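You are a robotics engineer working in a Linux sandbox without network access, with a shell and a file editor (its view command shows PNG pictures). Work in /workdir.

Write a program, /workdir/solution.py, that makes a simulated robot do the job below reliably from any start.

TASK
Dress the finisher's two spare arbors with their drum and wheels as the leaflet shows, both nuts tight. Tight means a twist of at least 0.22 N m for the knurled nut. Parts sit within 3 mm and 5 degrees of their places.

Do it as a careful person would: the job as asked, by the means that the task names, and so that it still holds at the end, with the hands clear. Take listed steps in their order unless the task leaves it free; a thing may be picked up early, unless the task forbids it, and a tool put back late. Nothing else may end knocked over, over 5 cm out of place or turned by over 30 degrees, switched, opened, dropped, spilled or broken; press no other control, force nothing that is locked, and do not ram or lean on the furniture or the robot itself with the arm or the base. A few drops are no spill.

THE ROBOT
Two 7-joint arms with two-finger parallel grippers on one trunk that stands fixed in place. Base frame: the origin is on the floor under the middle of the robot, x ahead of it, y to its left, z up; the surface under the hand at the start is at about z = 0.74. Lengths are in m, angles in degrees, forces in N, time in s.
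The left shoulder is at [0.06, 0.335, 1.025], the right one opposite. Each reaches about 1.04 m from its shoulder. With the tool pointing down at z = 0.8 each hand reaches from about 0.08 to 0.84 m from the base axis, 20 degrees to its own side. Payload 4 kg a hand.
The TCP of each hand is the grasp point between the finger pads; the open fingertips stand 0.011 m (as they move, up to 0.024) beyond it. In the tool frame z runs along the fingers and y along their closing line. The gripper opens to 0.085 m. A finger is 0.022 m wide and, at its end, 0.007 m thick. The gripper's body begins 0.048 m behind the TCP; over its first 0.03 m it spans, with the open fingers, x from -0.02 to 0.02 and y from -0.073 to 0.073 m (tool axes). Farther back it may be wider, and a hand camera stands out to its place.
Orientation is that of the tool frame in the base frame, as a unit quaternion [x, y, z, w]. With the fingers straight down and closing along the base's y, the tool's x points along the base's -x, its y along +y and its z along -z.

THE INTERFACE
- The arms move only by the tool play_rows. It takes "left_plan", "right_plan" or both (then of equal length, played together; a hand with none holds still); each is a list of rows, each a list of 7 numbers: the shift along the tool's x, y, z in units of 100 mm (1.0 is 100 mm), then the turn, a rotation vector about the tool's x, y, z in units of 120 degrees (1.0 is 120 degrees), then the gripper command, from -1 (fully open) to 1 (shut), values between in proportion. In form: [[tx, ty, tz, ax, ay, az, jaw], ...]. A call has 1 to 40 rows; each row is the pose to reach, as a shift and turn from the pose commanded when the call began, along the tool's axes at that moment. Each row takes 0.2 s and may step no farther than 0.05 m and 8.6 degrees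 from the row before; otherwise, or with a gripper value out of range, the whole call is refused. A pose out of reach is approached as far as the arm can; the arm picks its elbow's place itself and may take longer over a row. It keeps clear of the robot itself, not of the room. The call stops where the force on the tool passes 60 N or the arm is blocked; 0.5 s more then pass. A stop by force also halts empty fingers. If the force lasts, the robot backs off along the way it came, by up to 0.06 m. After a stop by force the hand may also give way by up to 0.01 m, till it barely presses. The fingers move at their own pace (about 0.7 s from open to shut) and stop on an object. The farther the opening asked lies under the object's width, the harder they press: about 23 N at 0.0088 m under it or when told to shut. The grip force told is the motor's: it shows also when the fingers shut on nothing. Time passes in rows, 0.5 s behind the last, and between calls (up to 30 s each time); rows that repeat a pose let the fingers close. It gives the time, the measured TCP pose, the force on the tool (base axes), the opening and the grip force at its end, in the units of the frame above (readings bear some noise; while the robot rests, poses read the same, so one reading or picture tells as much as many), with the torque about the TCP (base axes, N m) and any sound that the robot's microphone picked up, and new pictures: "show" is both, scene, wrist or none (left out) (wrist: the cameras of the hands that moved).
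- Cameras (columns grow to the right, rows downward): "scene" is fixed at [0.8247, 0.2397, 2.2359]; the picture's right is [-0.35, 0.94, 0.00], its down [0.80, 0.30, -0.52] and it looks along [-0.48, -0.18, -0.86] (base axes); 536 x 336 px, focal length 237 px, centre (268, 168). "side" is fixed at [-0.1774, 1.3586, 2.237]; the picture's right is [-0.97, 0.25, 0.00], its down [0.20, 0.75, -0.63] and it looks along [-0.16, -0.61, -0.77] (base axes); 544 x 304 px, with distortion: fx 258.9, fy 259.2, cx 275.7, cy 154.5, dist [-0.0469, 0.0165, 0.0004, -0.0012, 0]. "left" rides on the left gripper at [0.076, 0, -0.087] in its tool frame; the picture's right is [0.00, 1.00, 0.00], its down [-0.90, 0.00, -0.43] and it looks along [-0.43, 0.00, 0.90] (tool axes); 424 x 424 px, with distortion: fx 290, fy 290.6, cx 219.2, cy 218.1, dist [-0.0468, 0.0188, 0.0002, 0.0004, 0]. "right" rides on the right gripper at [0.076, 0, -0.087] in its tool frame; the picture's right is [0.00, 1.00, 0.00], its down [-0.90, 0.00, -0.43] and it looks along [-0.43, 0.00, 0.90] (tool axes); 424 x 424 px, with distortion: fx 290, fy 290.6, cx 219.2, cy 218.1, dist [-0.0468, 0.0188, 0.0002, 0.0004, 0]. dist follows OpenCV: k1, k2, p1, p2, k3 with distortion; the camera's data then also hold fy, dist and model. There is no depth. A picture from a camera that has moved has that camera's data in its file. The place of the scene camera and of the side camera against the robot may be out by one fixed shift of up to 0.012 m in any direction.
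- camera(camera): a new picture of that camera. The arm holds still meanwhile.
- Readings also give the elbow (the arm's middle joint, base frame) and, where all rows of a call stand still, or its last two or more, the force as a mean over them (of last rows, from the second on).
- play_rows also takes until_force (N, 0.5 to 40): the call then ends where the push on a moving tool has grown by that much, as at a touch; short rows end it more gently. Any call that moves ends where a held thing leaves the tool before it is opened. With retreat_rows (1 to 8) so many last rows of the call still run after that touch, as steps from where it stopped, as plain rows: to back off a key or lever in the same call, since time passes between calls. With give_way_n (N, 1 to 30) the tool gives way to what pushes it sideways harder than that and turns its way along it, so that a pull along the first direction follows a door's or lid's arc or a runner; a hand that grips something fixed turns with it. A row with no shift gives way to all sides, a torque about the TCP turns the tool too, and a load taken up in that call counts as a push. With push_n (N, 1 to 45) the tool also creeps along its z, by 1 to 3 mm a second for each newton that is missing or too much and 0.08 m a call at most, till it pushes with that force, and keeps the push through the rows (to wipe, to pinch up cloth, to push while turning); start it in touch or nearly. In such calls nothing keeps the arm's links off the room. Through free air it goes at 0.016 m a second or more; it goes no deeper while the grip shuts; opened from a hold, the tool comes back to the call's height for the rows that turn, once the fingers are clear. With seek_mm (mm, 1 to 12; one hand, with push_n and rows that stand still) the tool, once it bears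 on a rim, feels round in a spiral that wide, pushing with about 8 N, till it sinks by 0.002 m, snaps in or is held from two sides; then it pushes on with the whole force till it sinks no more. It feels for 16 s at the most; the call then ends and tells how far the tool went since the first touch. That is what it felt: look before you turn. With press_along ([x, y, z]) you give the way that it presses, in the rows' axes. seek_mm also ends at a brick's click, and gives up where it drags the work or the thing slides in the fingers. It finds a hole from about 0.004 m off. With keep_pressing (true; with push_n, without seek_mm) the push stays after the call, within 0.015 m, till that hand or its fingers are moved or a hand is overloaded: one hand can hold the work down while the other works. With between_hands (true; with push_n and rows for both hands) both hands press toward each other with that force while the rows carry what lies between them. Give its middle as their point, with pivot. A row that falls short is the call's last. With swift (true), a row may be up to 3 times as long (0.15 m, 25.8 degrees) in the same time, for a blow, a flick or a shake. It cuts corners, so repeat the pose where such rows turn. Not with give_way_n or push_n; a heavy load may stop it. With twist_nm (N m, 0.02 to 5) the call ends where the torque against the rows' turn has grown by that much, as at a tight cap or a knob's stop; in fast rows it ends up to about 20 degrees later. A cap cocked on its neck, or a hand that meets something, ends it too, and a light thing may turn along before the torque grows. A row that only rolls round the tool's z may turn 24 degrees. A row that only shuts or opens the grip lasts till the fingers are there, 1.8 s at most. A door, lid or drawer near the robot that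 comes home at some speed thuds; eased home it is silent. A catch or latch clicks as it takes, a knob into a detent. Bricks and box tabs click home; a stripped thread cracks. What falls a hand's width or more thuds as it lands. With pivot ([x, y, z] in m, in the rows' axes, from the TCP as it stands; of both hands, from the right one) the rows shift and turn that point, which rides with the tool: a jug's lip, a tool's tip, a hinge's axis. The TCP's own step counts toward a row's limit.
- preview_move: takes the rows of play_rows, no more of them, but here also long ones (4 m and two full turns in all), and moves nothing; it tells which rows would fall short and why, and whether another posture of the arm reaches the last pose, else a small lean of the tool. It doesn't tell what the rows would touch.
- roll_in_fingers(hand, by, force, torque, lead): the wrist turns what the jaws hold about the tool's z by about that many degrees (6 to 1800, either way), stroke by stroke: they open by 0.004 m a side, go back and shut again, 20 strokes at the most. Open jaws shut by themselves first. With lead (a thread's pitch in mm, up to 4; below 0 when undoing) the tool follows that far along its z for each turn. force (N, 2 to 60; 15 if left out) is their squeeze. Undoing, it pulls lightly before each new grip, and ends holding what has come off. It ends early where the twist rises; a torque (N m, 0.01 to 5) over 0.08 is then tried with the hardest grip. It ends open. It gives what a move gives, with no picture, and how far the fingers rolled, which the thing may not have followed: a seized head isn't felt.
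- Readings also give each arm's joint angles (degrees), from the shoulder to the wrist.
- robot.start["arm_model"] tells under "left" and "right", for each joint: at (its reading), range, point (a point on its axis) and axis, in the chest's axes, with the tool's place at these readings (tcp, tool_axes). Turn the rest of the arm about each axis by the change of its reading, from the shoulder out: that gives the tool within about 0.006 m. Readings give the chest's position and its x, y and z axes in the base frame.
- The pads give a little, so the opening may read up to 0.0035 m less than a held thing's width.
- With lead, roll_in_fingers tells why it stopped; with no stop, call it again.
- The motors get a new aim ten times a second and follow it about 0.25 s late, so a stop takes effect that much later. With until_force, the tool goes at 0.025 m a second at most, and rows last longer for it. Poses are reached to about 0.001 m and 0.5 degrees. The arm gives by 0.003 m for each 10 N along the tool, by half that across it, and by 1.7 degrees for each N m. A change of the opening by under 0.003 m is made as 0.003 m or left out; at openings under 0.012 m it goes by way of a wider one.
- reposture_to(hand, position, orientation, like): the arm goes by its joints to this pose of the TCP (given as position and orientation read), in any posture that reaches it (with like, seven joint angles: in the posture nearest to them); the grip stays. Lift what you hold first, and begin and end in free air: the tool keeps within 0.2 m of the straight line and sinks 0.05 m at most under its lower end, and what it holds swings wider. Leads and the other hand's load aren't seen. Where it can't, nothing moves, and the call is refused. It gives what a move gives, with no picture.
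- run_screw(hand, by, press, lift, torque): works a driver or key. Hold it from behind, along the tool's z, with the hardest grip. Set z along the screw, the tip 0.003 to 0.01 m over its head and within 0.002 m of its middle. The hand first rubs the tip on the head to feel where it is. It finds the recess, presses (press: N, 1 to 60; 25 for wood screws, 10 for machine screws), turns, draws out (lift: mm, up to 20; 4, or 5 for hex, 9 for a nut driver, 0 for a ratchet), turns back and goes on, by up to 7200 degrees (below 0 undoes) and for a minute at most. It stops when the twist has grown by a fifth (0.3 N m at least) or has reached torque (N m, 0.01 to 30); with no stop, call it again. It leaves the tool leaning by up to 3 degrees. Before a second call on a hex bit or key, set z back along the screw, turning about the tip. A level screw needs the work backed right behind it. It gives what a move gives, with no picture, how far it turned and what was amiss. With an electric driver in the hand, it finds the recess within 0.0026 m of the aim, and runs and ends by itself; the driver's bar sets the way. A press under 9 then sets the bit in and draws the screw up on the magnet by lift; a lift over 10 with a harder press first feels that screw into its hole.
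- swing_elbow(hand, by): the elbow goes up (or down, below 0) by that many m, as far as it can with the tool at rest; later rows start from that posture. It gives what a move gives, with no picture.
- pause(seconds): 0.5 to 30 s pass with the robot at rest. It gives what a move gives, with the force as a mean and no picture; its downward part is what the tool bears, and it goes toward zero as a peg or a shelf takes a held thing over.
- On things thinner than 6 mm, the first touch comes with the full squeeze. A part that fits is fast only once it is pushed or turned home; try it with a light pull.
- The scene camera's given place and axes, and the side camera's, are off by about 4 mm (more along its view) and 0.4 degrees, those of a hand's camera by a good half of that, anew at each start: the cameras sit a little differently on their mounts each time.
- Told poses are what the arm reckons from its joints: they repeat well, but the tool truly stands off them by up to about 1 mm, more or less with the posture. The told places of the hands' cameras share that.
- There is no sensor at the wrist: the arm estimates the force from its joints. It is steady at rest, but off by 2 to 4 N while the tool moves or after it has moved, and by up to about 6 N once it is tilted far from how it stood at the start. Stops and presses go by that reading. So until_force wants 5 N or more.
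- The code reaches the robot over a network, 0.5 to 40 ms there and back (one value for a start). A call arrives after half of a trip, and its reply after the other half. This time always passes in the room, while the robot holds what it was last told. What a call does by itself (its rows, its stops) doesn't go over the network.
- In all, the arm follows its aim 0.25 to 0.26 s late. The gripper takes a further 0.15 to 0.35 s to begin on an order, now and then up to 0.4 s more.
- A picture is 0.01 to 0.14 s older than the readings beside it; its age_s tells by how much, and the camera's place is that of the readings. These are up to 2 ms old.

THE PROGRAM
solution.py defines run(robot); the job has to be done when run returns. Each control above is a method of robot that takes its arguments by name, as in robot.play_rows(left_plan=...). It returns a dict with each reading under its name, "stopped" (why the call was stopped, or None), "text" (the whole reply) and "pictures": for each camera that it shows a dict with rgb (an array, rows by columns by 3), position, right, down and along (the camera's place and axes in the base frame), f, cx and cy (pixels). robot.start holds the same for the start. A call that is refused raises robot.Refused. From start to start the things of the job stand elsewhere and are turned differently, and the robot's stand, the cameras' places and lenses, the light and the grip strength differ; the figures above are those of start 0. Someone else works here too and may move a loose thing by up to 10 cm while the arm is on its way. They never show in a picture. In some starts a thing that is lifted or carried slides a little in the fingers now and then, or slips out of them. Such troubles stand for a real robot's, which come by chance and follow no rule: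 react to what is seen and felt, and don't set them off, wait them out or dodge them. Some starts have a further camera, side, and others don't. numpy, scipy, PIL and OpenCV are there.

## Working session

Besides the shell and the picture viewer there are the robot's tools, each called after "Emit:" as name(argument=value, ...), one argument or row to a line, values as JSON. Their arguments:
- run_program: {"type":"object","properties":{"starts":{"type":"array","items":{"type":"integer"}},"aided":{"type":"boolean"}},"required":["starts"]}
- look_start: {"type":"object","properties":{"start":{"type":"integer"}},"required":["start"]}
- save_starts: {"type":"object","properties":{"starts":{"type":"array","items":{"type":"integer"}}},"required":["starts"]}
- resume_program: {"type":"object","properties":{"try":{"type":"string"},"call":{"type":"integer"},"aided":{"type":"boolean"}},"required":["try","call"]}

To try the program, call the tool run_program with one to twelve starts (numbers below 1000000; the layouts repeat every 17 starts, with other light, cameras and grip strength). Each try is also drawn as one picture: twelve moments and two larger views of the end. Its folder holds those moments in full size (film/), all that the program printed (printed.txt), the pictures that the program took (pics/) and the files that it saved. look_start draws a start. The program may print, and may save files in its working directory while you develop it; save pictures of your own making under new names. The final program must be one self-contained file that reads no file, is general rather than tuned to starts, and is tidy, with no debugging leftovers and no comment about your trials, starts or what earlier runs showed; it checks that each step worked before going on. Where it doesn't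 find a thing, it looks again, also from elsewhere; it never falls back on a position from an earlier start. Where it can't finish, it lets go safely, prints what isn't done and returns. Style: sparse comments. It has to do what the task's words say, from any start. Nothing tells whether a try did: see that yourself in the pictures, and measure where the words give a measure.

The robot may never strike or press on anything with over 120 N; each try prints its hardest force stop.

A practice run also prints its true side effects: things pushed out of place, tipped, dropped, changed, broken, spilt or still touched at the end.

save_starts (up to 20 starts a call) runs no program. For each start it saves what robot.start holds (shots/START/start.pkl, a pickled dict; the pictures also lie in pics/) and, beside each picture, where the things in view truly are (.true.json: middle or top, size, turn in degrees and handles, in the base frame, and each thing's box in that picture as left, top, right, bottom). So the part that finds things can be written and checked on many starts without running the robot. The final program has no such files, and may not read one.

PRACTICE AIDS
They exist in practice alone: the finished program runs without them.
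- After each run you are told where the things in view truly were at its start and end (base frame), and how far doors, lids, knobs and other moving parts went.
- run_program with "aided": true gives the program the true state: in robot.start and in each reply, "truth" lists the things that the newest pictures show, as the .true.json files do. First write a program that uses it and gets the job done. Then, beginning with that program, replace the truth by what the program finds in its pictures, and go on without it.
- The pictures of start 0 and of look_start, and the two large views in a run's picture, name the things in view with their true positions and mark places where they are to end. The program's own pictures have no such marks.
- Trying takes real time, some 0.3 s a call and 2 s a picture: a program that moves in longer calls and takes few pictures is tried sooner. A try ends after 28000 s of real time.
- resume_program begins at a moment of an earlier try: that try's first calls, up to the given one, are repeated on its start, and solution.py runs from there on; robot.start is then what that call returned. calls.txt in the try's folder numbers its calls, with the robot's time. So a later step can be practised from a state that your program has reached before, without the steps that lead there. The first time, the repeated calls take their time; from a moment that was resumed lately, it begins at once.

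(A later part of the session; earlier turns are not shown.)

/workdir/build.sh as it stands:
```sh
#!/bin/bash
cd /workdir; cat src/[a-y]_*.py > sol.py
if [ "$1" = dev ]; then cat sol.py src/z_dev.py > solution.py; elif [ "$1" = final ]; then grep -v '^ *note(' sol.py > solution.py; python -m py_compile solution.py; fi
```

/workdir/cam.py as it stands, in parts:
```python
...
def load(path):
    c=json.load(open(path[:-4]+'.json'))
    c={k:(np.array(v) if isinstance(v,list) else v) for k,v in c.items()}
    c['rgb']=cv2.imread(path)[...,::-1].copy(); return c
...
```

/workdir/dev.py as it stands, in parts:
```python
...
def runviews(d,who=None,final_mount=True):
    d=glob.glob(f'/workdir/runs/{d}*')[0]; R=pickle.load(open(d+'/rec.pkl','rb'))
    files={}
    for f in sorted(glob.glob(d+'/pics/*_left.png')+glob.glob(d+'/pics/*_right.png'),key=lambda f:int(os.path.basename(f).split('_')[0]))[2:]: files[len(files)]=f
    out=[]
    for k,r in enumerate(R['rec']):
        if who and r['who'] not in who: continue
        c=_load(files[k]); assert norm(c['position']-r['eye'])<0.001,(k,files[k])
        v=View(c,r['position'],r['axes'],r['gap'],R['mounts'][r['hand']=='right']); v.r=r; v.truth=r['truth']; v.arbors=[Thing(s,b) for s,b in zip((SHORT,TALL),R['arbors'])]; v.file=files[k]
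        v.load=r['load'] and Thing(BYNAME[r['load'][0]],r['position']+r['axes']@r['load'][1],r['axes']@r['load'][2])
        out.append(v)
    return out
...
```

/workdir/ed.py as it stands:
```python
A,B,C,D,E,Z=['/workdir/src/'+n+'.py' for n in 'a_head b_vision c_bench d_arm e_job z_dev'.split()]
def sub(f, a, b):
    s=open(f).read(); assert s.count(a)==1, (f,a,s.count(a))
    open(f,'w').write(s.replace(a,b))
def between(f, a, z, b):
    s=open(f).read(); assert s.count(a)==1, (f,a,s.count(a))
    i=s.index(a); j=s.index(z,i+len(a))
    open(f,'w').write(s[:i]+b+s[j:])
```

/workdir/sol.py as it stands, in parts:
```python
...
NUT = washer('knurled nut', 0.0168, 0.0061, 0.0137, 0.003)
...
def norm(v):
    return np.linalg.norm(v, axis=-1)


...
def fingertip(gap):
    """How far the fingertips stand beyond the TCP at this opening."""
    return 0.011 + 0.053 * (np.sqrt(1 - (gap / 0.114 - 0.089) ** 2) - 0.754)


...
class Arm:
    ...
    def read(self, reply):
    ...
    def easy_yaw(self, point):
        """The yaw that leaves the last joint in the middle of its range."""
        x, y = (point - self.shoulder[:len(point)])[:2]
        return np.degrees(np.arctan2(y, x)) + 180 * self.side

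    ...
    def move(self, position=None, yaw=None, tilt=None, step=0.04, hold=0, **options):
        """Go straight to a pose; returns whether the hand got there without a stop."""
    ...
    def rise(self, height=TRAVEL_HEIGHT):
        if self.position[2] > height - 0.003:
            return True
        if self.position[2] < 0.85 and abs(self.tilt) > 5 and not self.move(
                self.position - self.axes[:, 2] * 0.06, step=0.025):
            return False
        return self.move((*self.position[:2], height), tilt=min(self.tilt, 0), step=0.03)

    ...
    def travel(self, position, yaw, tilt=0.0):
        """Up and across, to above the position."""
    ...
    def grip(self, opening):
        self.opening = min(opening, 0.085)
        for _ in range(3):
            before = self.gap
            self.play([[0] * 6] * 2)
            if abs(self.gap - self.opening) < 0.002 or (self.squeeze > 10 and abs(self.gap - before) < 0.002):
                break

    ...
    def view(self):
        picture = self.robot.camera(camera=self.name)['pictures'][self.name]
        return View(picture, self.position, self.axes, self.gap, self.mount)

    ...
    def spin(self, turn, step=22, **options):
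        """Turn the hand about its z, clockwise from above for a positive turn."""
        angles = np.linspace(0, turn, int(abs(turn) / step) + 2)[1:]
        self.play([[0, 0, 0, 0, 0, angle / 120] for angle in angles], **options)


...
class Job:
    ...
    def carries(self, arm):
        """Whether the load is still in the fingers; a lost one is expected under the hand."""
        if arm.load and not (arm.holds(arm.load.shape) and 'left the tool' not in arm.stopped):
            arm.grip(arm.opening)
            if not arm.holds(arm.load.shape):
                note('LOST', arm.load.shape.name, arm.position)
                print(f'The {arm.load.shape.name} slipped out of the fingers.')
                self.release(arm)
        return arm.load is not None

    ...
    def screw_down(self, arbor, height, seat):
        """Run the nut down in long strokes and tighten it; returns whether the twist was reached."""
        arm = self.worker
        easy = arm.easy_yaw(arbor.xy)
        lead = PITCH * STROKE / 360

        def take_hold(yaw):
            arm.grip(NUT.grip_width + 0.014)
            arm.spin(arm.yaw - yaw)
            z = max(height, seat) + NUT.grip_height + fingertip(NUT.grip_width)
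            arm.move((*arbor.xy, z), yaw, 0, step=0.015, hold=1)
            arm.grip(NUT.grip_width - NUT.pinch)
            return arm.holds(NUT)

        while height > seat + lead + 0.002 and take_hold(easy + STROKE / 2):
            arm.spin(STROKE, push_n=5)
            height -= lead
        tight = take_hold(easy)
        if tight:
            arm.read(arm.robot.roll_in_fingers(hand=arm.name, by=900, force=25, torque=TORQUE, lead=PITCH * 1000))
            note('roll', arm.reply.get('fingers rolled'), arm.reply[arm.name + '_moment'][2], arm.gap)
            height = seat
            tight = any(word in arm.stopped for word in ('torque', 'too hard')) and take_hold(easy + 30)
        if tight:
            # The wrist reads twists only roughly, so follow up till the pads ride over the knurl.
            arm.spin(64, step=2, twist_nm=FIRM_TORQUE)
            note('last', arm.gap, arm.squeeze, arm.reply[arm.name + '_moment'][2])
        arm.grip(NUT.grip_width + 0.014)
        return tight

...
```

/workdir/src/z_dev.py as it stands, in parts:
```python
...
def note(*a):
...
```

```bash
cd /workdir && python - <<'EOF'
from ed import *
sub(E,"""                note('LOST', arm.load.shape.name, arm.position)
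""","""                note('LOST', arm.load.shape.name, arm.position)
                print(f'The {arm.load.shape.name} slipped out of the fingers.')
""")
EOF
./build.sh final && cp solution.py final_v1.py && grep -c 'note' solution.py; awk 'length>120' solution.py | wc -l; python -c "import solution; print(solution.run)"; sed -n '/def search_arbor/,/def settled/p;/def slide_on/,/def seated/p;/def dress/,$p' solution.py
```

```text
0
0
<function run at 0x7f476b8ff4c0>
    def search_arbor(self, views, shape, arbor, seat):
        """A part on the arbor, at its seat or above it, square or cocked."""
        others = [c for thing in self.arbors.values() for c in thing.cylinders()]
        heights = np.arange(seat, TABLE + arbor.shape.height + 0.002, 0.005)
        fits = [refine(views, Thing(shape, (*arbor.xy, z)), others, (0.001, 0.001, 0.003, 0.05, 0.05),
                       windows=(6, 4, 3, 2)) for z in heights]
        if max(thing.score for thing in fits) < 0.56:
            fits += [refine(views, resting(shape, z, 15, heading).moved((*arbor.xy, 0)), others,
                            (0.002, 0.002, 0.003, 0.15, 0.15), windows=(8, 6, 4, 3, 2))
                     for z, heading in product(heights, range(0, 360, 60))]

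        def merit(thing):
            return thing.score - 0.08 * (thing.lean > 8) - 0.06 * sum(not looks_like(v, thing, others) for v in views)

        best = max(fits, key=merit)
        return best if merit(best) > 0.46 and best.base[2] > seat - 0.008 else None

    def settled(self, views, thing, known):
    def slide_on(self, arbor, level):
        """Lower the load over the arbor to this level, or as far as the palm allows, and let it go."""
        arm, shape = self.worker, self.worker.load.shape
        tip = TABLE + arbor.shape.height
        yaw = 180 * arm.side

        def pose(z):
            return arm.pose_for(np.array([*arbor.xy, z]), yaw)

        if not self.carry(arm, arm.travel, *pose(tip)):
            return
        for _ in range(3):
            if not self.carry(arm, arm.settle, *pose(tip + 0.018), step=0.025):
                return
            score = arm.inspect_load()
            if score < 0.3 or abs(arm.upright_tilt()) > 12 or not self.carry(arm, arm.settle, *pose(tip + 0.006)):
                return
            goal = pose(level - 0.001)[0]
            goal[2] = max(goal[2], tip + 0.003 + 0.02 * abs(arm.axes[2, 0]) - PALM)
            left = arm.feel(goal)
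            if left > 0.0035 and self.carries(arm):
                arm.play([[0] * 6] * 3, push_n=8, seek_mm=3)
                left = arm.position[2] - goal[2]
            if not self.carries(arm) or left < 0.0035:
                self.release(arm)
                return
            arm.move((*arm.position[:2], pose(tip + 0.018)[0][2]), step=0.015)
        # What is in the way may be a part that was given up for lost.
        self.bench.loose.append(Thing(shape, (*arbor.xy, level), doubtful=True))

    def find_on(self, part, arbor, seat):
        """Look for the part on the arbor from two sides; returns whether it is there."""
        arm, easy = self.use(self.worker), self.worker.easy_yaw(arbor.xy)
        above = (*arbor.xy, max(TABLE + arbor.shape.height + 0.055, arm.position[2] + 0.02))
        arm.move((*arm.position[:2], above[2]), step=0.025)
        views = []
        for turn in (-1, 1) if arm.yaw < easy else (1, -1):
            arm.move(above, easy + 75 * turn, 0, hold=2)
            views.append(arm.view())
        found = self.bench.search_arbor(views, part.shape, arbor, seat)
        part.doubtful = not found
        if found:
            part.base, part.axes = found.base, found.axes
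        return bool(found)

    @staticmethod
    def seated(part, seat):
    def dress(self, shape, arbor, seat):
        bench = self.bench
        for _ in range(24):
            part = self.choose(shape)
            grasp = self.best_grasp(part)
            if grasp.arm is not self.worker or grasp.tilt or part.lean > 8:
                self.shift(part, grasp)
            elif self.pick(part, grasp):
                self.slide_on(arbor, seat + 0.0095 * (shape is NUT))
                if self.carries(self.worker):
                    self.put_down(self.worker)
            for part in [t for t in bench.loose if t.shape is shape and t.doubtful and norm(t.xy - arbor.xy) < 0.03]:
                if self.find_on(part, arbor, seat) and (
                        self.tighten(part, arbor, seat) if shape is NUT else self.seated(part, seat)):
                    bench.loose.remove(part)
                    bench.fitted.append(Thing(shape, (*arbor.xy, seat)))
                    return
        raise Failure(f'the {shape.name} does not go on the {arbor.shape.name}')

    def work(self):
        for arm in self.arms:
            if not arm.unfold():
                raise Failure(f'the {arm.name} arm finds no working posture')
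        self.find_arbors()
        if self.find_parts():
            self.bench.views += self.overview(self.OVERVIEWS[1])
            self.find_parts()
        while self.todo:
            shape, arbor, seat = self.todo[0]
            self.clear_the_way(Thing(shape, (*self.bench.arbors[arbor].xy, seat)))
            self.dress(shape, self.bench.arbors[arbor], seat)
            self.todo.pop(0)

    def let_go(self):
        for arm in self.arms:
            if self.carries(arm):
                self.put_down(arm)
            arm.rise()

    def park(self):
        for arm in self.arms:
            arm.park()


def run(robot):
    job = Job(robot)
    for stage in (job.work, job.let_go, job.park):
        try:
            stage()
        except (Failure, robot.Refused) as reason:
            print('Stopped:', reason)
    for shape, arbor, _ in job.todo:
        print(f'Not done: {shape.name} on the {arbor.name}')
    if not job.todo:
        print('Both arbors are dressed and both nuts are tight.')
```

Emit:
run_program(
  starts=[87,88,89,90,91,92,93,94,95,96,97,98],
)

```text
start 87: the program ran to its end; ended at 1007 s after 528 calls; force stops 0; side effects: none; picture: runs/045_start87/film.png
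truly, at the start (base frame, m): steel flange middle [0.776, -0.06, 0.76], turned -95.0 degrees; rubber drum middle [0.512, 0.114, 0.765], turned -76.0 degrees; sanding sleeve middle [0.523, -0.21, 0.765], turned 98.0 degrees; steel flange middle [0.769, -0.15, 0.76], turned -95.0 degrees; steel flange middle [0.761, -0.24, 0.76], turned -95.0 degrees; brush wheel middle [0.451, -0.375, 0.757], turned -2.0 degrees; brass spacer middle [0.665, 0.035, 0.747], turned 82.0 degrees; felt wheel middle [0.675, -0.447, 0.756], turned 75.0 degrees; steel flange middle [0.754, -0.329, 0.76], turned -95.0 degrees; knurled nut middle [0.78, 0.019, 0.747], turned 178.0 degrees; knurled nut middle [0.682, -0.089, 0.747], turned 82.0 degrees; heel block middle [0.61, 0.22, 0.763], turned -90.0 degrees; thumb nut middle [0.715, 0.26, 0.753], turned -90.0 degrees; brass keeper middle [0.75, 0.21, 0.759], turned -90.0 degrees
truly, at the end (base frame, m): steel flange middle [0.605, -0.133, 0.838], turned -176.0 degrees; rubber drum middle [0.605, -0.134, 0.809], turned -122.0 degrees; sanding sleeve middle [0.605, -0.133, 0.809], turned 84.0 degrees; steel flange middle [0.605, -0.266, 0.78], turned 136.0 degrees; brush wheel middle [0.605, -0.266, 0.801], turned 5.0 degrees; brass spacer middle [0.605, -0.266, 0.825], turned 31.0 degrees; felt wheel middle [0.605, -0.265, 0.848], turned 85.0 degrees; knurled nut middle [0.605, -0.266, 0.88], turned 113.0 degrees; knurled nut middle [0.605, -0.134, 0.849], turned 73.0 degrees
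Both arbors are dressed and both nuts are tight.

start 88: the program ran to its end; ended at 1078 s after 565 calls; force stops 0; side effects: none; picture: runs/045_start88/film.png
truly, at the start (base frame, m): steel flange middle [0.733, 0.067, 0.76], turned -94.0 degrees; rubber drum middle [0.406, 0.31, 0.765], turned 98.0 degrees; sanding sleeve middle [0.525, 0.241, 0.765], turned 11.0 degrees; steel flange middle [0.728, -0.023, 0.76], turned -94.0 degrees; steel flange middle [0.722, -0.113, 0.76], turned -94.0 degrees; brush wheel middle [0.419, -0.028, 0.757], turned 4.0 degrees; brass spacer middle [0.382, 0.226, 0.747], turned -37.0 degrees; felt wheel middle [0.429, -0.174, 0.756], turned -108.0 degrees; steel flange middle [0.716, -0.203, 0.76], turned -94.0 degrees; knurled nut middle [0.619, -0.049, 0.747], turned -65.0 degrees; knurled nut middle [0.624, 0.019, 0.747], turned -153.0 degrees; heel block middle [0.56, 0.42, 0.763], turned -90.0 degrees
truly, at the end (base frame, m): steel flange middle [0.555, -0.066, 0.78], turned -126.0 degrees; rubber drum middle [0.555, 0.066, 0.809], turned 21.0 degrees; sanding sleeve middle [0.556, 0.067, 0.809], turned -57.0 degrees; steel flange middle [0.555, 0.066, 0.838], turned -134.0 degrees; steel flange middle [0.555, 0.066, 0.78], turned -110.0 degrees; brush wheel middle [0.555, -0.066, 0.801], turned -34.0 degrees; felt wheel middle [0.555, -0.066, 0.848], turned -132.0 degrees; steel flange middle [0.555, -0.066, 0.868], turned -105.0 degrees; heel block middle [0.56, 0.42, 0.763], turned -90.0 degrees
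Both arbors are dressed and both nuts are tight.

start 89: the program ran to its end; ended at 1088 s after 582 calls; force stops 0; side effects: none; picture: runs/045_start89/film.png
truly, at the start (base frame, m): steel flange middle [0.663, 0.099, 0.76], turned -76.0 degrees; rubber drum middle [0.463, 0.309, 0.765], turned -149.0 degrees; sanding sleeve middle [0.58, 0.206, 0.765], turned 86.0 degrees; steel flange middle [0.685, 0.012, 0.76], turned -76.0 degrees; steel flange middle [0.707, -0.076, 0.76], turned -76.0 degrees; brush wheel middle [0.503, -0.242, 0.757], turned 88.0 degrees; brass spacer middle [0.653, 0.278, 0.747], turned -176.0 degrees; felt wheel middle [0.677, -0.348, 0.756], turned -101.0 degrees; steel flange middle [0.729, -0.163, 0.76], turned -76.0 degrees; knurled nut middle [0.459, 0.044, 0.747], turned -156.0 degrees; knurled nut middle [0.74, 0.242, 0.747], turned 127.0 degrees; heel block middle [0.56, 0.37, 0.763], turned -90.0 degrees; thumb nut middle [0.665, 0.41, 0.753], turned -90.0 degrees; brass keeper middle [0.7, 0.36, 0.759], turned -90.0 degrees; flange board middle [0.696, -0.032, 0.748], turned -76.0 degrees; toe link middle [0.7, 0.46, 0.759], turned -90.0 degrees
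truly, at the end (base frame, m): steel flange middle [0.555, -0.116, 0.78], turned -107.0 degrees; rubber drum middle [0.555, 0.017, 0.809], turned 128.0 degrees; sanding sleeve middle [0.555, 0.016, 0.809], turned 13.0 degrees; steel flange middle [0.555, 0.016, 0.78], turned -106.0 degrees; steel flange middle [0.555, 0.016, 0.838], turned -168.0 degrees; brush wheel middle [0.555, -0.116, 0.801], turned 68.0 degrees; brass spacer middle [0.555, -0.116, 0.825], turned 157.0 degrees; felt wheel middle [0.556, -0.115, 0.848], turned -100.0 degrees; steel flange middle [0.555, -0.115, 0.868], turned -90.0 degrees; knurled nut middle [0.555, 0.016, 0.849], turned 156.0 degrees; knurled nut middle [0.555, -0.116, 0.88], turned 22.0 degrees; heel block middle [0.56, 0.37, 0.763], turned -90.0 degrees
Both arbors are dressed and both nuts are tight.

start 90: the program ran to its end; ended at 935 s after 479 calls; force stops 0; side effects: none; picture: runs/045_start90/film.png
truly, at the start (base frame, m): steel flange middle [0.692, -0.024, 0.76], turned -90.0 degrees; rubber drum middle [0.459, -0.018, 0.765], turned 153.0 degrees; sanding sleeve middle [0.51, 0.09, 0.765], turned 127.0 degrees; steel flange middle [0.692, -0.114, 0.76], turned -90.0 degrees; steel flange middle [0.692, -0.204, 0.76], turned -90.0 degrees; brush wheel middle [0.444, -0.234, 0.757], turned 175.0 degrees; brass spacer middle [0.609, 0.188, 0.747], turned -102.0 degrees; felt wheel middle [0.722, -0.494, 0.756], turned -168.0 degrees; steel flange middle [0.692, -0.294, 0.76], turned -90.0 degrees; knurled nut middle [0.815, 0.107, 0.747], turned -23.0 degrees; knurled nut middle [0.619, -0.124, 0.747], turned 124.0 degrees; heel block middle [0.56, 0.27, 0.763], turned -90.0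 degrees; brass keeper middle [0.7, 0.26, 0.759], turned -90.0 degrees; thumb nut middle [0.665, 0.31, 0.753], turned -90.0 degrees; toe link middle [0.7, 0.36, 0.759], turned -90.0 degrees; thumb nut middle [0.73, 0.31, 0.753], turned -90.0 degrees
truly, at the end (base frame, m): steel flange middle [0.555, -0.084, 0.838], turned -117.0 degrees; rubber drum middle [0.555, -0.084, 0.809], turned 112.0 degrees; sanding sleeve middle [0.554, -0.084, 0.809], turned 75.0 degrees; steel flange middle [0.555, -0.084, 0.78], turned -170.0 degrees; brush wheel middle [0.555, -0.216, 0.801], turned 141.0 degrees; felt wheel middle [0.556, -0.216, 0.848], turned -155.0 degrees; steel flange middle [0.555, -0.216, 0.868], turned -94.0 degrees; knurled nut middle [0.555, -0.216, 0.88], turned -113.0 degrees; knurled nut middle [0.555, -0.084, 0.849], turned 99.0 degrees; heel block middle [0.56, 0.27, 0.763], turned -90.0 degrees; spreader spindle middle [0.665, 0.527, 0.77], turned -90.0 degrees
Both arbors are dressed and both nuts are tight.

start 91: the program ran to its end; ended at 926 s after 477 calls; force stops 0; side effects: none; picture: runs/045_start91/film.png
truly, at the start (base frame, m): steel flange middle [0.711, 0.008, 0.76], turned -90.0 degrees; rubber drum middle [0.465, -0.034, 0.765], turned 133.0 degrees; sanding sleeve middle [0.567, 0.078, 0.765], turned 18.0 degrees; steel flange middle [0.711, -0.082, 0.76], turned -90.0 degrees; steel flange middle [0.711, -0.172, 0.76], turned -90.0 degrees; brush wheel middle [0.526, -0.274, 0.757], turned 30.0 degrees; brass spacer middle [0.702, 0.076, 0.747], turned -131.0 degrees; felt wheel middle [0.673, -0.372, 0.756], turned 82.0 degrees; steel flange middle [0.71, -0.262, 0.76], turned -90.0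 degrees; knurled nut middle [0.64, -0.028, 0.747], turned 93.0 degrees; knurled nut middle [0.517, 0.173, 0.747], turned -42.0 degrees; heel block middle [0.56, 0.32, 0.763], turned -90.0 degrees
truly, at the end (base frame, m): steel flange middle [0.555, -0.166, 0.868], turned -120.0 degrees; rubber drum middle [0.555, -0.033, 0.809], turned 98.0 degrees; sanding sleeve middle [0.555, -0.033, 0.809], turned -21.0 degrees; steel flange middle [0.555, -0.166, 0.78], turned -112.0 degrees; steel flange middle [0.555, -0.033, 0.78], turned -164.0 degrees; brush wheel middle [0.555, -0.166, 0.801], turned 22.0 degrees; brass spacer middle [0.555, -0.166, 0.825], turned -168.0 degrees; felt wheel middle [0.555, -0.166, 0.848], turned 118.0 degrees; steel flange middle [0.556, -0.034, 0.838], turned -98.0 degrees; knurled nut middle [0.555, -0.166, 0.88], turned -91.0 degrees; heel block middle [0.56, 0.32, 0.763], turned -90.0 degrees
Both arbors are dressed and both nuts are tight.

start 92: the program ran to its end; ended at 980 s after 513 calls; force stops 0; side effects: none; picture: runs/045_start92/film.png
truly, at the start (base frame, m): steel flange middle [0.703, 0.085, 0.76], turned -100.0 degrees; rubber drum middle [0.474, -0.153, 0.765], turned 2.0 degrees; sanding sleeve middle [0.407, 0.091, 0.765], turned 160.0 degrees; steel flange middle [0.687, -0.004, 0.76], turned -100.0 degrees; steel flange middle [0.671, -0.092, 0.76], turned -100.0 degrees; brush wheel middle [0.504, -0.389, 0.757], turned -131.0 degrees; brass spacer middle [0.673, 0.159, 0.747], turned -79.0 degrees; felt wheel middle [0.731, -0.379, 0.756], turned 10.0 degrees; steel flange middle [0.655, -0.181, 0.76], turned -100.0 degrees; knurled nut middle [0.812, 0.188, 0.747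], turned -67.0 degrees; knurled nut middle [0.572, 0.094, 0.747], turned 116.0 degrees; heel block middle [0.56, 0.32, 0.763], turned -90.0 degrees; brass keeper middle [0.7, 0.31, 0.759], turned -90.0 degrees; thumb nut middle [0.665, 0.36, 0.753], turned -90.0 degrees; toe link middle [0.7, 0.41, 0.759], turned -90.0 degrees; thumb nut middle [0.73, 0.36, 0.753], turned -90.0 degrees
truly, at the end (base frame, m): steel flange middle [0.555, -0.166, 0.868], turned -165.0 degrees; rubber drum middle [0.555, -0.034, 0.809], turned -20.0 degrees; sanding sleeve middle [0.554, -0.034, 0.809], turned 109.0 degrees; steel flange middle [0.555, -0.033, 0.838], turned 152.0 degrees; steel flange middle [0.555, -0.166, 0.78], turned -157.0 degrees; brush wheel middle [0.555, -0.166, 0.801], turned -121.0 degrees; felt wheel middle [0.555, -0.166, 0.848], turned 14.0 degrees; steel flange middle [0.555, -0.034, 0.78], turned -117.0 degrees; knurled nut middle [0.555, -0.166, 0.88], turned -158.0 degrees; knurled nut middle [0.555, -0.034, 0.849], turned 49.0 degrees; heel block middle [0.56, 0.32, 0.763], turned -90.0 degrees
Both arbors are dressed and both nuts are tight.

start 93: the program ran to its end; ended at 1035 s after 553 calls; force stops 0; side effects: none; picture: runs/045_start93/film.png
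truly, at the start (base frame, m): steel flange middle [0.725, 0.041, 0.76], turned -86.0 degrees; rubber drum middle [0.577, 0.17, 0.765], turned -172.0 degrees; sanding sleeve middle [0.489, -0.133, 0.765], turned 9.0 degrees; steel flange middle [0.733, -0.048, 0.76], turned -86.0 degrees; steel flange middle [0.74, -0.138, 0.76], turned -86.0 degrees; brush wheel middle [0.559, -0.322, 0.757], turned 167.0 degrees; brass spacer middle [0.848, 0.002, 0.747], turned -32.0 degrees; felt wheel middle [0.657, -0.475, 0.756], turned -150.0 degrees; steel flange middle [0.747, -0.228, 0.76], turned -86.0 degrees; knurled nut middle [0.51, 0.062, 0.747], turned -103.0 degrees; knurled nut middle [0.679, 0.166, 0.747], turned 22.0 degrees; heel block middle [0.61, 0.27, 0.763], turned -90.0 degrees; thumb nut middle [0.715, 0.31, 0.753], turned -90.0 degrees; brass keeper middle [0.75, 0.26, 0.759], turned -90.0 degrees
truly, at the end (base frame, m): steel flange middle [0.606, -0.084, 0.838], turned -128.0 degrees; rubber drum middle [0.605, -0.083, 0.809], turned 105.0 degrees; sanding sleeve middle [0.604, -0.083, 0.809], turned -12.0 degrees; steel flange middle [0.606, -0.216, 0.868], turned 152.0 degrees; steel flange middle [0.605, -0.215, 0.78], turned -102.0 degrees; brush wheel middle [0.605, -0.216, 0.801], turned 159.0 degrees; felt wheel middle [0.606, -0.216, 0.848], turned -139.0 degrees; steel flange middle [0.605, -0.084, 0.78], turned -113.0 degrees; knurled nut middle [0.605, -0.084, 0.849], turned -164.0 degrees; knurled nut middle [0.605, -0.216, 0.88], turned -51.0 degrees; heel block middle [0.61, 0.27, 0.763], turned -90.0 degrees
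The felt wheel slipped out of the fingers.
Both arbors are dressed and both nuts are tight.

start 94: the program ran to its end; ended at 987 s after 537 calls; force stops 0; side effects: none; picture: runs/045_start94/film.png
truly, at the start (base frame, m): steel flange middle [0.712, 0.035, 0.76], turned -100.0 degrees; rubber drum middle [0.482, -0.154, 0.765], turned 87.0 degrees; sanding sleeve middle [0.64, 0.142, 0.765], turned 47.0 degrees; steel flange middle [0.696, -0.054, 0.76], turned -100.0 degrees; steel flange middle [0.68, -0.143, 0.76], turned -100.0 degrees; brush wheel middle [0.514, -0.277, 0.757], turned -5.0 degrees; brass spacer middle [0.772, 0.236, 0.747], turned -54.0 degrees; felt wheel middle [0.638, -0.428, 0.756], turned -114.0 degrees; steel flange middle [0.664, -0.231, 0.76], turned -100.0 degrees; knurled nut middle [0.423, 0.08, 0.747], turned 165.0 degrees; knurled nut middle [0.679, 0.229, 0.747], turned 45.0 degrees; heel block middle [0.56, 0.32, 0.763], turned -90.0 degrees; flange board middle [0.688, -0.098, 0.748], turned -100.0 degrees; thumb nut middle [0.665, 0.36, 0.753], turned -90.0 degrees; brass keeper middle [0.7, 0.31, 0.759], turned -90.0 degrees; toe link middle [0.7, 0.41, 0.759], turned -90.0 degrees
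truly, at the end (base frame, m): steel flange middle [0.555, -0.166, 0.868], turned -153.0 degrees; rubber drum middle [0.555, -0.034, 0.809], turned 53.0 degrees; sanding sleeve middle [0.554, -0.034, 0.809], turned -22.0 degrees; steel flange middle [0.555, -0.034, 0.838], turned -174.0 degrees; steel flange middle [0.555, -0.034, 0.78], turned -165.0 degrees; brush wheel middle [0.555, -0.166, 0.801], turned -14.0 degrees; brass spacer middle [0.555, -0.166, 0.825], turned -112.0 degrees; felt wheel middle [0.555, -0.166, 0.848], turned -104.0 degrees; steel flange middle [0.555, -0.166, 0.78], turned -104.0 degrees; knurled nut middle [0.555, -0.034, 0.849], turned 95.0 degrees; knurled nut middle [0.555, -0.166, 0.88], turned 22.0 degrees; heel block middle [0.56, 0.32, 0.763], turned -90.0 degrees
Both arbors are dressed and both nuts are tight.

start 95: the program ran to its end; ended at 1004 s after 539 calls; force stops 0; side effects: none; picture: runs/045_start95/film.png
truly, at the start (base frame, m): steel flange middle [0.738, 0.065, 0.76], turned -92.0 degrees; rubber drum middle [0.801, 0.151, 0.765], turned 87.0 degrees; sanding sleeve middle [0.517, 0.117, 0.765], turned 94.0 degrees; steel flange middle [0.735, -0.025, 0.76], turned -92.0 degrees; steel flange middle [0.732, -0.115, 0.76], turned -92.0 degrees; brush wheel middle [0.473, -0.245, 0.757], turned -36.0 degrees; brass spacer middle [0.418, 0.035, 0.747], turned -79.0 degrees; felt wheel middle [0.559, -0.43, 0.756], turned 119.0 degrees; steel flange middle [0.73, -0.205, 0.76], turned -92.0 degrees; knurled nut middle [0.464, -0.094, 0.747], turned 115.0 degrees; knurled nut middle [0.368, 0.105, 0.747], turned -112.0 degrees; heel block middle [0.56, 0.32, 0.763], turned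 -90.0 degrees; brass keeper middle [0.7, 0.31, 0.759], turned -90.0 degrees; thumb nut middle [0.665, 0.36, 0.753], turned -90.0 degrees; thumb nut middle [0.73, 0.36, 0.753], turned -90.0 degrees; toe link middle [0.7, 0.41, 0.759], turned -90.0 degrees
truly, at the end (base frame, m): steel flange middle [0.555, -0.165, 0.868], turned -176.0 degrees; rubber drum middle [0.555, -0.034, 0.809], turned 9.0 degrees; sanding sleeve middle [0.555, -0.034, 0.809], turned 54.0 degrees; steel flange middle [0.555, -0.166, 0.78], turned -172.0 degrees; steel flange middle [0.555, -0.034, 0.838], turned 64.0 degrees; brush wheel middle [0.555, -0.166, 0.801], turned -50.0 degrees; felt wheel middle [0.555, -0.165, 0.848], turned 129.0 degrees; steel flange middle [0.556, -0.034, 0.78], turned -115.0 degrees; knurled nut middle [0.555, -0.034, 0.849], turned 96.0 degrees; knurled nut middle [0.555, -0.166, 0.88], turned -157.0 degrees; heel block middle [0.56, 0.32, 0.763], turned -90.0 degrees
Both arbors are dressed and both nuts are tight.

start 96: the program ran to its end; ended at 1197 s after 611 calls; force stops 0; side effects: none; picture: runs/045_start96/film.png
truly, at the start (base frame, m): steel flange middle [0.659, 0.044, 0.76], turned -76.0 degrees; rubber drum middle [0.5, 0.039, 0.765], turned -149.0 degrees; sanding sleeve middle [0.535, 0.191, 0.765], turned 76.0 degrees; steel flange middle [0.681, -0.043, 0.76], turned -76.0 degrees; steel flange middle [0.703, -0.131, 0.76], turned -76.0 degrees; brush wheel middle [0.497, -0.407, 0.757], turned -96.0 degrees; brass spacer middle [0.785, 0.189, 0.747], turned 71.0 degrees; felt wheel middle [0.666, -0.453, 0.756], turned 57.0 degrees; steel flange middle [0.725, -0.218, 0.76], turned -76.0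 degrees; knurled nut middle [0.681, 0.206, 0.747], turned 45.0 degrees; knurled nut middle [0.611, 0.127, 0.747], turned -132.0 degrees; heel block middle [0.56, 0.32, 0.763], turned -90.0 degrees
truly, at the end (base frame, m): steel flange middle [0.555, -0.166, 0.78], turned -78.0 degrees; rubber drum middle [0.555, -0.034, 0.809], turned 151.0 degrees; sanding sleeve middle [0.555, -0.034, 0.809], turned 5.0 degrees; steel flange middle [0.555, -0.034, 0.78], turned -108.0 degrees; steel flange middle [0.555, -0.034, 0.838], turned -164.0 degrees; brush wheel middle [0.555, -0.166, 0.801], turned -81.0 degrees; felt wheel middle [0.555, -0.166, 0.848], turned 68.0 degrees; steel flange middle [0.555, -0.166, 0.868], turned -86.0 degrees; knurled nut middle [0.555, -0.166, 0.88], turned -23.0 degrees; knurled nut middle [0.555, -0.034, 0.849], turned 141.0 degrees; heel block middle [0.56, 0.32, 0.763], turned -90.0 degrees
The flange slipped out of the fingers.
The flange slipped out of the fingers.
The knurled nut slipped out of the fingers.
Both arbors are dressed and both nuts are tight.

start 97: the program ran to its end; ended at 1011 s after 531 calls; force stops 0; side effects: none; picture: runs/045_start97/film.png
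truly, at the start (base frame, m): steel flange middle [0.719, 0.109, 0.76], turned -95.0 degrees; rubber drum middle [0.569, 0.169, 0.765], turned -132.0 degrees; sanding sleeve middle [0.372, 0.128, 0.765], turned 65.0 degrees; steel flange middle [0.711, 0.019, 0.76], turned -95.0 degrees; steel flange middle [0.703, -0.071, 0.76], turned -95.0 degrees; brush wheel middle [0.459, -0.261, 0.757], turned -48.0 degrees; brass spacer middle [0.471, -0.132, 0.747], turned -125.0 degrees; felt wheel middle [0.662, -0.467, 0.756], turned 17.0 degrees; steel flange middle [0.695, -0.16, 0.76], turned -95.0 degrees; knurled nut middle [0.432, 0.003, 0.747], turned -32.0 degrees; knurled nut middle [0.63, 0.243, 0.747], turned 173.0 degrees; heel block middle [0.56, 0.32, 0.763], turned -90.0 degrees
truly, at the end (base frame, m): steel flange middle [0.555, -0.165, 0.868], turned -162.0 degrees; rubber drum middle [0.555, -0.033, 0.809], turned 160.0 degrees; sanding sleeve middle [0.555, -0.033, 0.809], turned 10.0 degrees; steel flange middle [0.555, -0.034, 0.838], turned 135.0 degrees; brush wheel middle [0.555, -0.165, 0.801], turned -66.0 degrees; felt wheel middle [0.555, -0.165, 0.848], turned 27.0 degrees; steel flange middle [0.555, -0.034, 0.78], turned -103.0 degrees; knurled nut middle [0.555, -0.034, 0.849], turned -82.0 degrees; knurled nut middle [0.555, -0.166, 0.88], turned 44.0 degrees; heel block middle [0.56, 0.32, 0.763], turned -90.0 degrees
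Both arbors are dressed and both nuts are tight.

start 98: the program ran to its end; ended at 987 s after 528 calls; force stops 0; side effects: none; picture: runs/045_start98/film.png
truly, at the start (base frame, m): steel flange middle [0.733, 0.037, 0.76], turned -83.0 degrees; rubber drum middle [0.636, 0.065, 0.765], turned 12.0 degrees; sanding sleeve middle [0.423, 0.063, 0.765], turned 34.0 degrees; steel flange middle [0.744, -0.053, 0.76], turned -83.0 degrees; steel flange middle [0.756, -0.142, 0.76], turned -83.0 degrees; brush wheel middle [0.523, -0.384, 0.757], turned 44.0 degrees; brass spacer middle [0.506, -0.128, 0.747], turned 105.0 degrees; felt wheel middle [0.71, -0.37, 0.756], turned -80.0 degrees; steel flange middle [0.768, -0.231, 0.76], turned -83.0 degrees; knurled nut middle [0.759, 0.164, 0.747], turned -173.0 degrees; knurled nut middle [0.538, 0.07, 0.747], turned -81.0 degrees; heel block middle [0.61, 0.32, 0.763], turned -90.0 degrees
truly, at the end (base frame, m): steel flange middle [0.605, -0.166, 0.868], turned -179.0 degrees; rubber drum middle [0.605, -0.034, 0.809], turned -15.0 degrees; sanding sleeve middle [0.606, -0.034, 0.809], turned -12.0 degrees; steel flange middle [0.605, -0.034, 0.838], turned -136.0 degrees; steel flange middle [0.605, -0.034, 0.78], turned -142.0 degrees; brush wheel middle [0.605, -0.166, 0.801], turned 52.0 degrees; felt wheel middle [0.605, -0.166, 0.848], turned -76.0 degrees; steel flange middle [0.605, -0.166, 0.78], turned 163.0 degrees; knurled nut middle [0.605, -0.166, 0.88], turned 112.0 degrees; knurled nut middle [0.605, -0.034, 0.849], turned -129.0 degrees; heel block middle [0.61, 0.32, 0.763], turned -90.0 degrees
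Both arbors are dressed and both nuts are tight.
```

```bash
cd /workdir && cat > t25.py <<'EOF'
from dev import *
from cam import load
rows=[]
for d in sorted(glob.glob('runs/045*')):
    fs=sorted(glob.glob(d+'/pics/*_left.png')+glob.glob(d+'/pics/*_right.png'),key=lambda f:int(os.path.basename(f).split('_')[0]))
    calls=[l.split() for l in open(d+'/calls.txt')]
    rolls=[int(c[0]) for c in calls if c[-1]=='roll_in_fingers']; ims=[]
    for r in rolls[-2:]:
        f=[f for f in fs if int(os.path.basename(f).split('_')[0])>r][1]
        im=cv2.resize(cv2.imread(f)[70:270,120:320],(225,225)); cv2.putText(im,d[-2:]+' n%d'%len(rolls),(3,15),0,0.5,(0,255,255),1); ims.append(im)
    rows.append(np.hstack(ims)); print(d,calls[-1][0],end='; ')
cv2.imwrite('v/a.png',np.vstack([np.hstack(rows[i:i+3]) for i in range(0,12,3)]))
EOF
python t25.py
cat > exp7_body.py <<'EOF'
def run(robot):
    job = Job(robot)
    arm = job.arms[HAND]
    def turn_of(xy):
        arm.view()
        T = [t for t in _STATE['truth'] if t['name'] == 'knurled nut' and norm(np.array(t['centre'][:2]) - xy) < 0.01]
        return T and next(v for k, v in T[0].items() if 'turn' in k)
    def moment():
        arm.read(arm.robot.pause(seconds=1.0)); return arm.reply[arm.name + '_moment'][2]
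    for xy, seat in zip(XY, (0.842, 0.872)):
        xy = np.array(xy); easy = arm.easy_yaw(xy)
        arm.opening = 0.05
        arm.travel((*xy, 0.96), easy)
        z = seat + NUT.grip_height + fingertip(NUT.grip_width)
        best = None
        for off in (0, 15, 30):
            arm.move((*xy, z), easy + off, 0, step=0.015, hold=1)
            arm.grip(0.02)
            if best is None or arm.gap < best[0]: best = arm.gap, off
            arm.grip(0.05)
        arm.move((*xy, z), easy + best[1], 0, step=0.015, hold=1); arm.grip(0.02)
        y0, m0, out = arm.yaw, moment(), []
        print('nut', seat, 'gap', arm.gap, 'turn', turn_of(xy), 'M0', m0)
        for k in range(9):
            arm.spin(1.5); m = moment()
            out.append('%.1f:%.2f:%s' % (y0 - arm.yaw, m - m0, turn_of(xy)))
        print('  on ', *out); out = []
        arm.grip(0.05); arm.grip(0.02); y0, m0 = arm.yaw, moment()
        for k in range(12):
            arm.spin(-2.5); m = moment()
            out.append('%.1f:%.2f:%s' % (y0 - arm.yaw, m - m0, turn_of(xy)))
        print('  off', *out)
        arm.grip(0.05); arm.rise()
HAND = 1
XY = [(0.605, -0.034), (0.605, -0.166)]
EOF
cat sol.py exp7_body.py src/z_dev.py > solution.py
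```

```text
runs/045_start87 528; runs/045_start88 565; runs/045_start89 582; runs/045_start90 479; runs/045_start91 477; runs/045_start92 513; runs/045_start93 553; runs/045_start94 537; runs/045_start95 539; runs/045_start96 611; runs/045_start97 531; runs/045_start98 528; 
```

View /workdir/v/a.png

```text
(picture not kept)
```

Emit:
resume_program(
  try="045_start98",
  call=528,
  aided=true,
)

```text
start 98: the program ran to its end; ended at 1012 s after 18 calls; force stops 0; side effects: arbor nut1 is still touched; picture: runs/046_start98/film.png
truly, at the start (base frame, m): steel flange middle [0.733, 0.037, 0.76], turned -83.0 degrees; rubber drum middle [0.636, 0.065, 0.765], turned 12.0 degrees; sanding sleeve middle [0.423, 0.063, 0.765], turned 34.0 degrees; steel flange middle [0.744, -0.053, 0.76], turned -83.0 degrees; steel flange middle [0.756, -0.142, 0.76], turned -83.0 degrees; brush wheel middle [0.523, -0.384, 0.757], turned 44.0 degrees; brass spacer middle [0.506, -0.128, 0.747], turned 105.0 degrees; felt wheel middle [0.71, -0.37, 0.756], turned -80.0 degrees; steel flange middle [0.768, -0.231, 0.76], turned -83.0 degrees; knurled nut middle [0.759, 0.164, 0.747], turned -173.0 degrees; knurled nut middle [0.538, 0.07, 0.747], turned -81.0 degrees; heel block middle [0.61, 0.32, 0.763], turned -90.0 degrees
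truly, at the end (base frame, m): steel flange middle [0.605, -0.166, 0.868], turned -179.0 degrees; rubber drum middle [0.605, -0.034, 0.809], turned -15.0 degrees; sanding sleeve middle [0.606, -0.034, 0.809], turned -12.0 degrees; steel flange middle [0.605, -0.034, 0.838], turned -136.0 degrees; steel flange middle [0.605, -0.034, 0.78], turned -142.0 degrees; brush wheel middle [0.605, -0.166, 0.801], turned 52.0 degrees; brass spacer middle [0.606, -0.166, 0.825], turned 90.0 degrees; felt wheel middle [0.605, -0.166, 0.848], turned -76.0 degrees; steel flange middle [0.605, -0.166, 0.78], turned 163.0 degrees; knurled nut middle [0.605, -0.166, 0.88], turned 112.0 degrees; knurled nut middle [0.605, -0.034, 0.849], turned -129.0 degrees; flange board middle [0.75, -0.097, 0.748], turned -83.0 degrees; leaflet middle [0.933, -0.063, 0.873], turned -93.0 degrees; heel block middle [0.61, 0.32, 0.763], turned -90.0 degrees; brass keeper middle [0.75, 0.31, 0.759], turned -90.0 degrees; thumb nut middle [0.715, 0.36, 0.753], turned -90.0 degrees
Traceback (most recent call last):
  File "solution.py", line 1524, in run
    try: _run(_Robot(robot))
         ~~~~^^^^^^^^^^^^^^^
  File "solution.py", line 1457, in run
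    print('nut', seat, 'gap', arm.gap, 'turn', turn_of(xy), 'M0', m0)
                                               ~~~~~~~^^^^
  File "solution.py", line 1441, in turn_of
    return T and next(v for k, v in T[0].items() if 'turn' in k)
                 ~~~~^^^^^^^^^^^^^^^^^^^^^^^^^^^^^^^^^^^^^^^^^^^
StopIteration

t 1012 calls 18 cpu 1
```

```bash
cd /workdir && cp final_v1.py solution.py; for s in 87 88 90; do ls runs/045_start$s/pics | grep png | tail -6 | tr '\n' ' '; grep -E 'roll_in|camera' runs/045_start$s/calls.txt | tail -6 | awk '{printf "%s:%s ",$1,$4}'; echo; done; python - <<'EOF'
import json,glob
f=glob.glob('/workdir/shots/0/pics/*scene.true.json')+glob.glob('/workdir/shots/0/*scene.true.json')
d=json.load(open(f[0])); d=d if isinstance(d,list) else next(v for v in d.values() if isinstance(v,list))
print(d[0])
EOF
```

```text
499_right.png 507_right.png 515_right.png 517_right.png 579_right.png 581_right.png 455:camera 463:camera 465:camera 513:roll_in_fingers 523:camera 525:camera 
536_right.png 544_right.png 551_right.png 553_right.png 614_right.png 616_right.png 493:camera 500:camera 502:camera 550:roll_in_fingers 560:camera 562:camera 
447_right.png 454_right.png 461_right.png 463_right.png 525_right.png 527_right.png 407:camera 414:camera 416:camera 464:roll_in_fingers 474:camera 476:camera 
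{'name': 'steel flange', 'centre': [0.683, 0.035, 0.76], 'size': [0.058, 0.058, 0.008], 'yaw': -89.0, 'tilt': 0, 'foot_top_z': [0.756, 0.764], 'box': [241, 267, 251, 278]}
```

```bash
cd /workdir && python - <<'EOF'
from ed import *
sub('/workdir/t25.py',"f=[f for f in fs if int(os.path.basename(f).split('_')[0])>r][1]","cams=[int(c[0]) for c in calls if c[-1]=='camera']; assert len(cams)==len(fs)-2; f=[f for f,c in zip(fs[2:],cams) if c>r][1]")
sub('/workdir/exp7_body.py',"T and next(v for k, v in T[0].items() if 'turn' in k)","T and T[0]['yaw']")
EOF
python t25.py >/dev/null; cat sol.py exp7_body.py src/z_dev.py > solution.py
```

```text
(no output)
```

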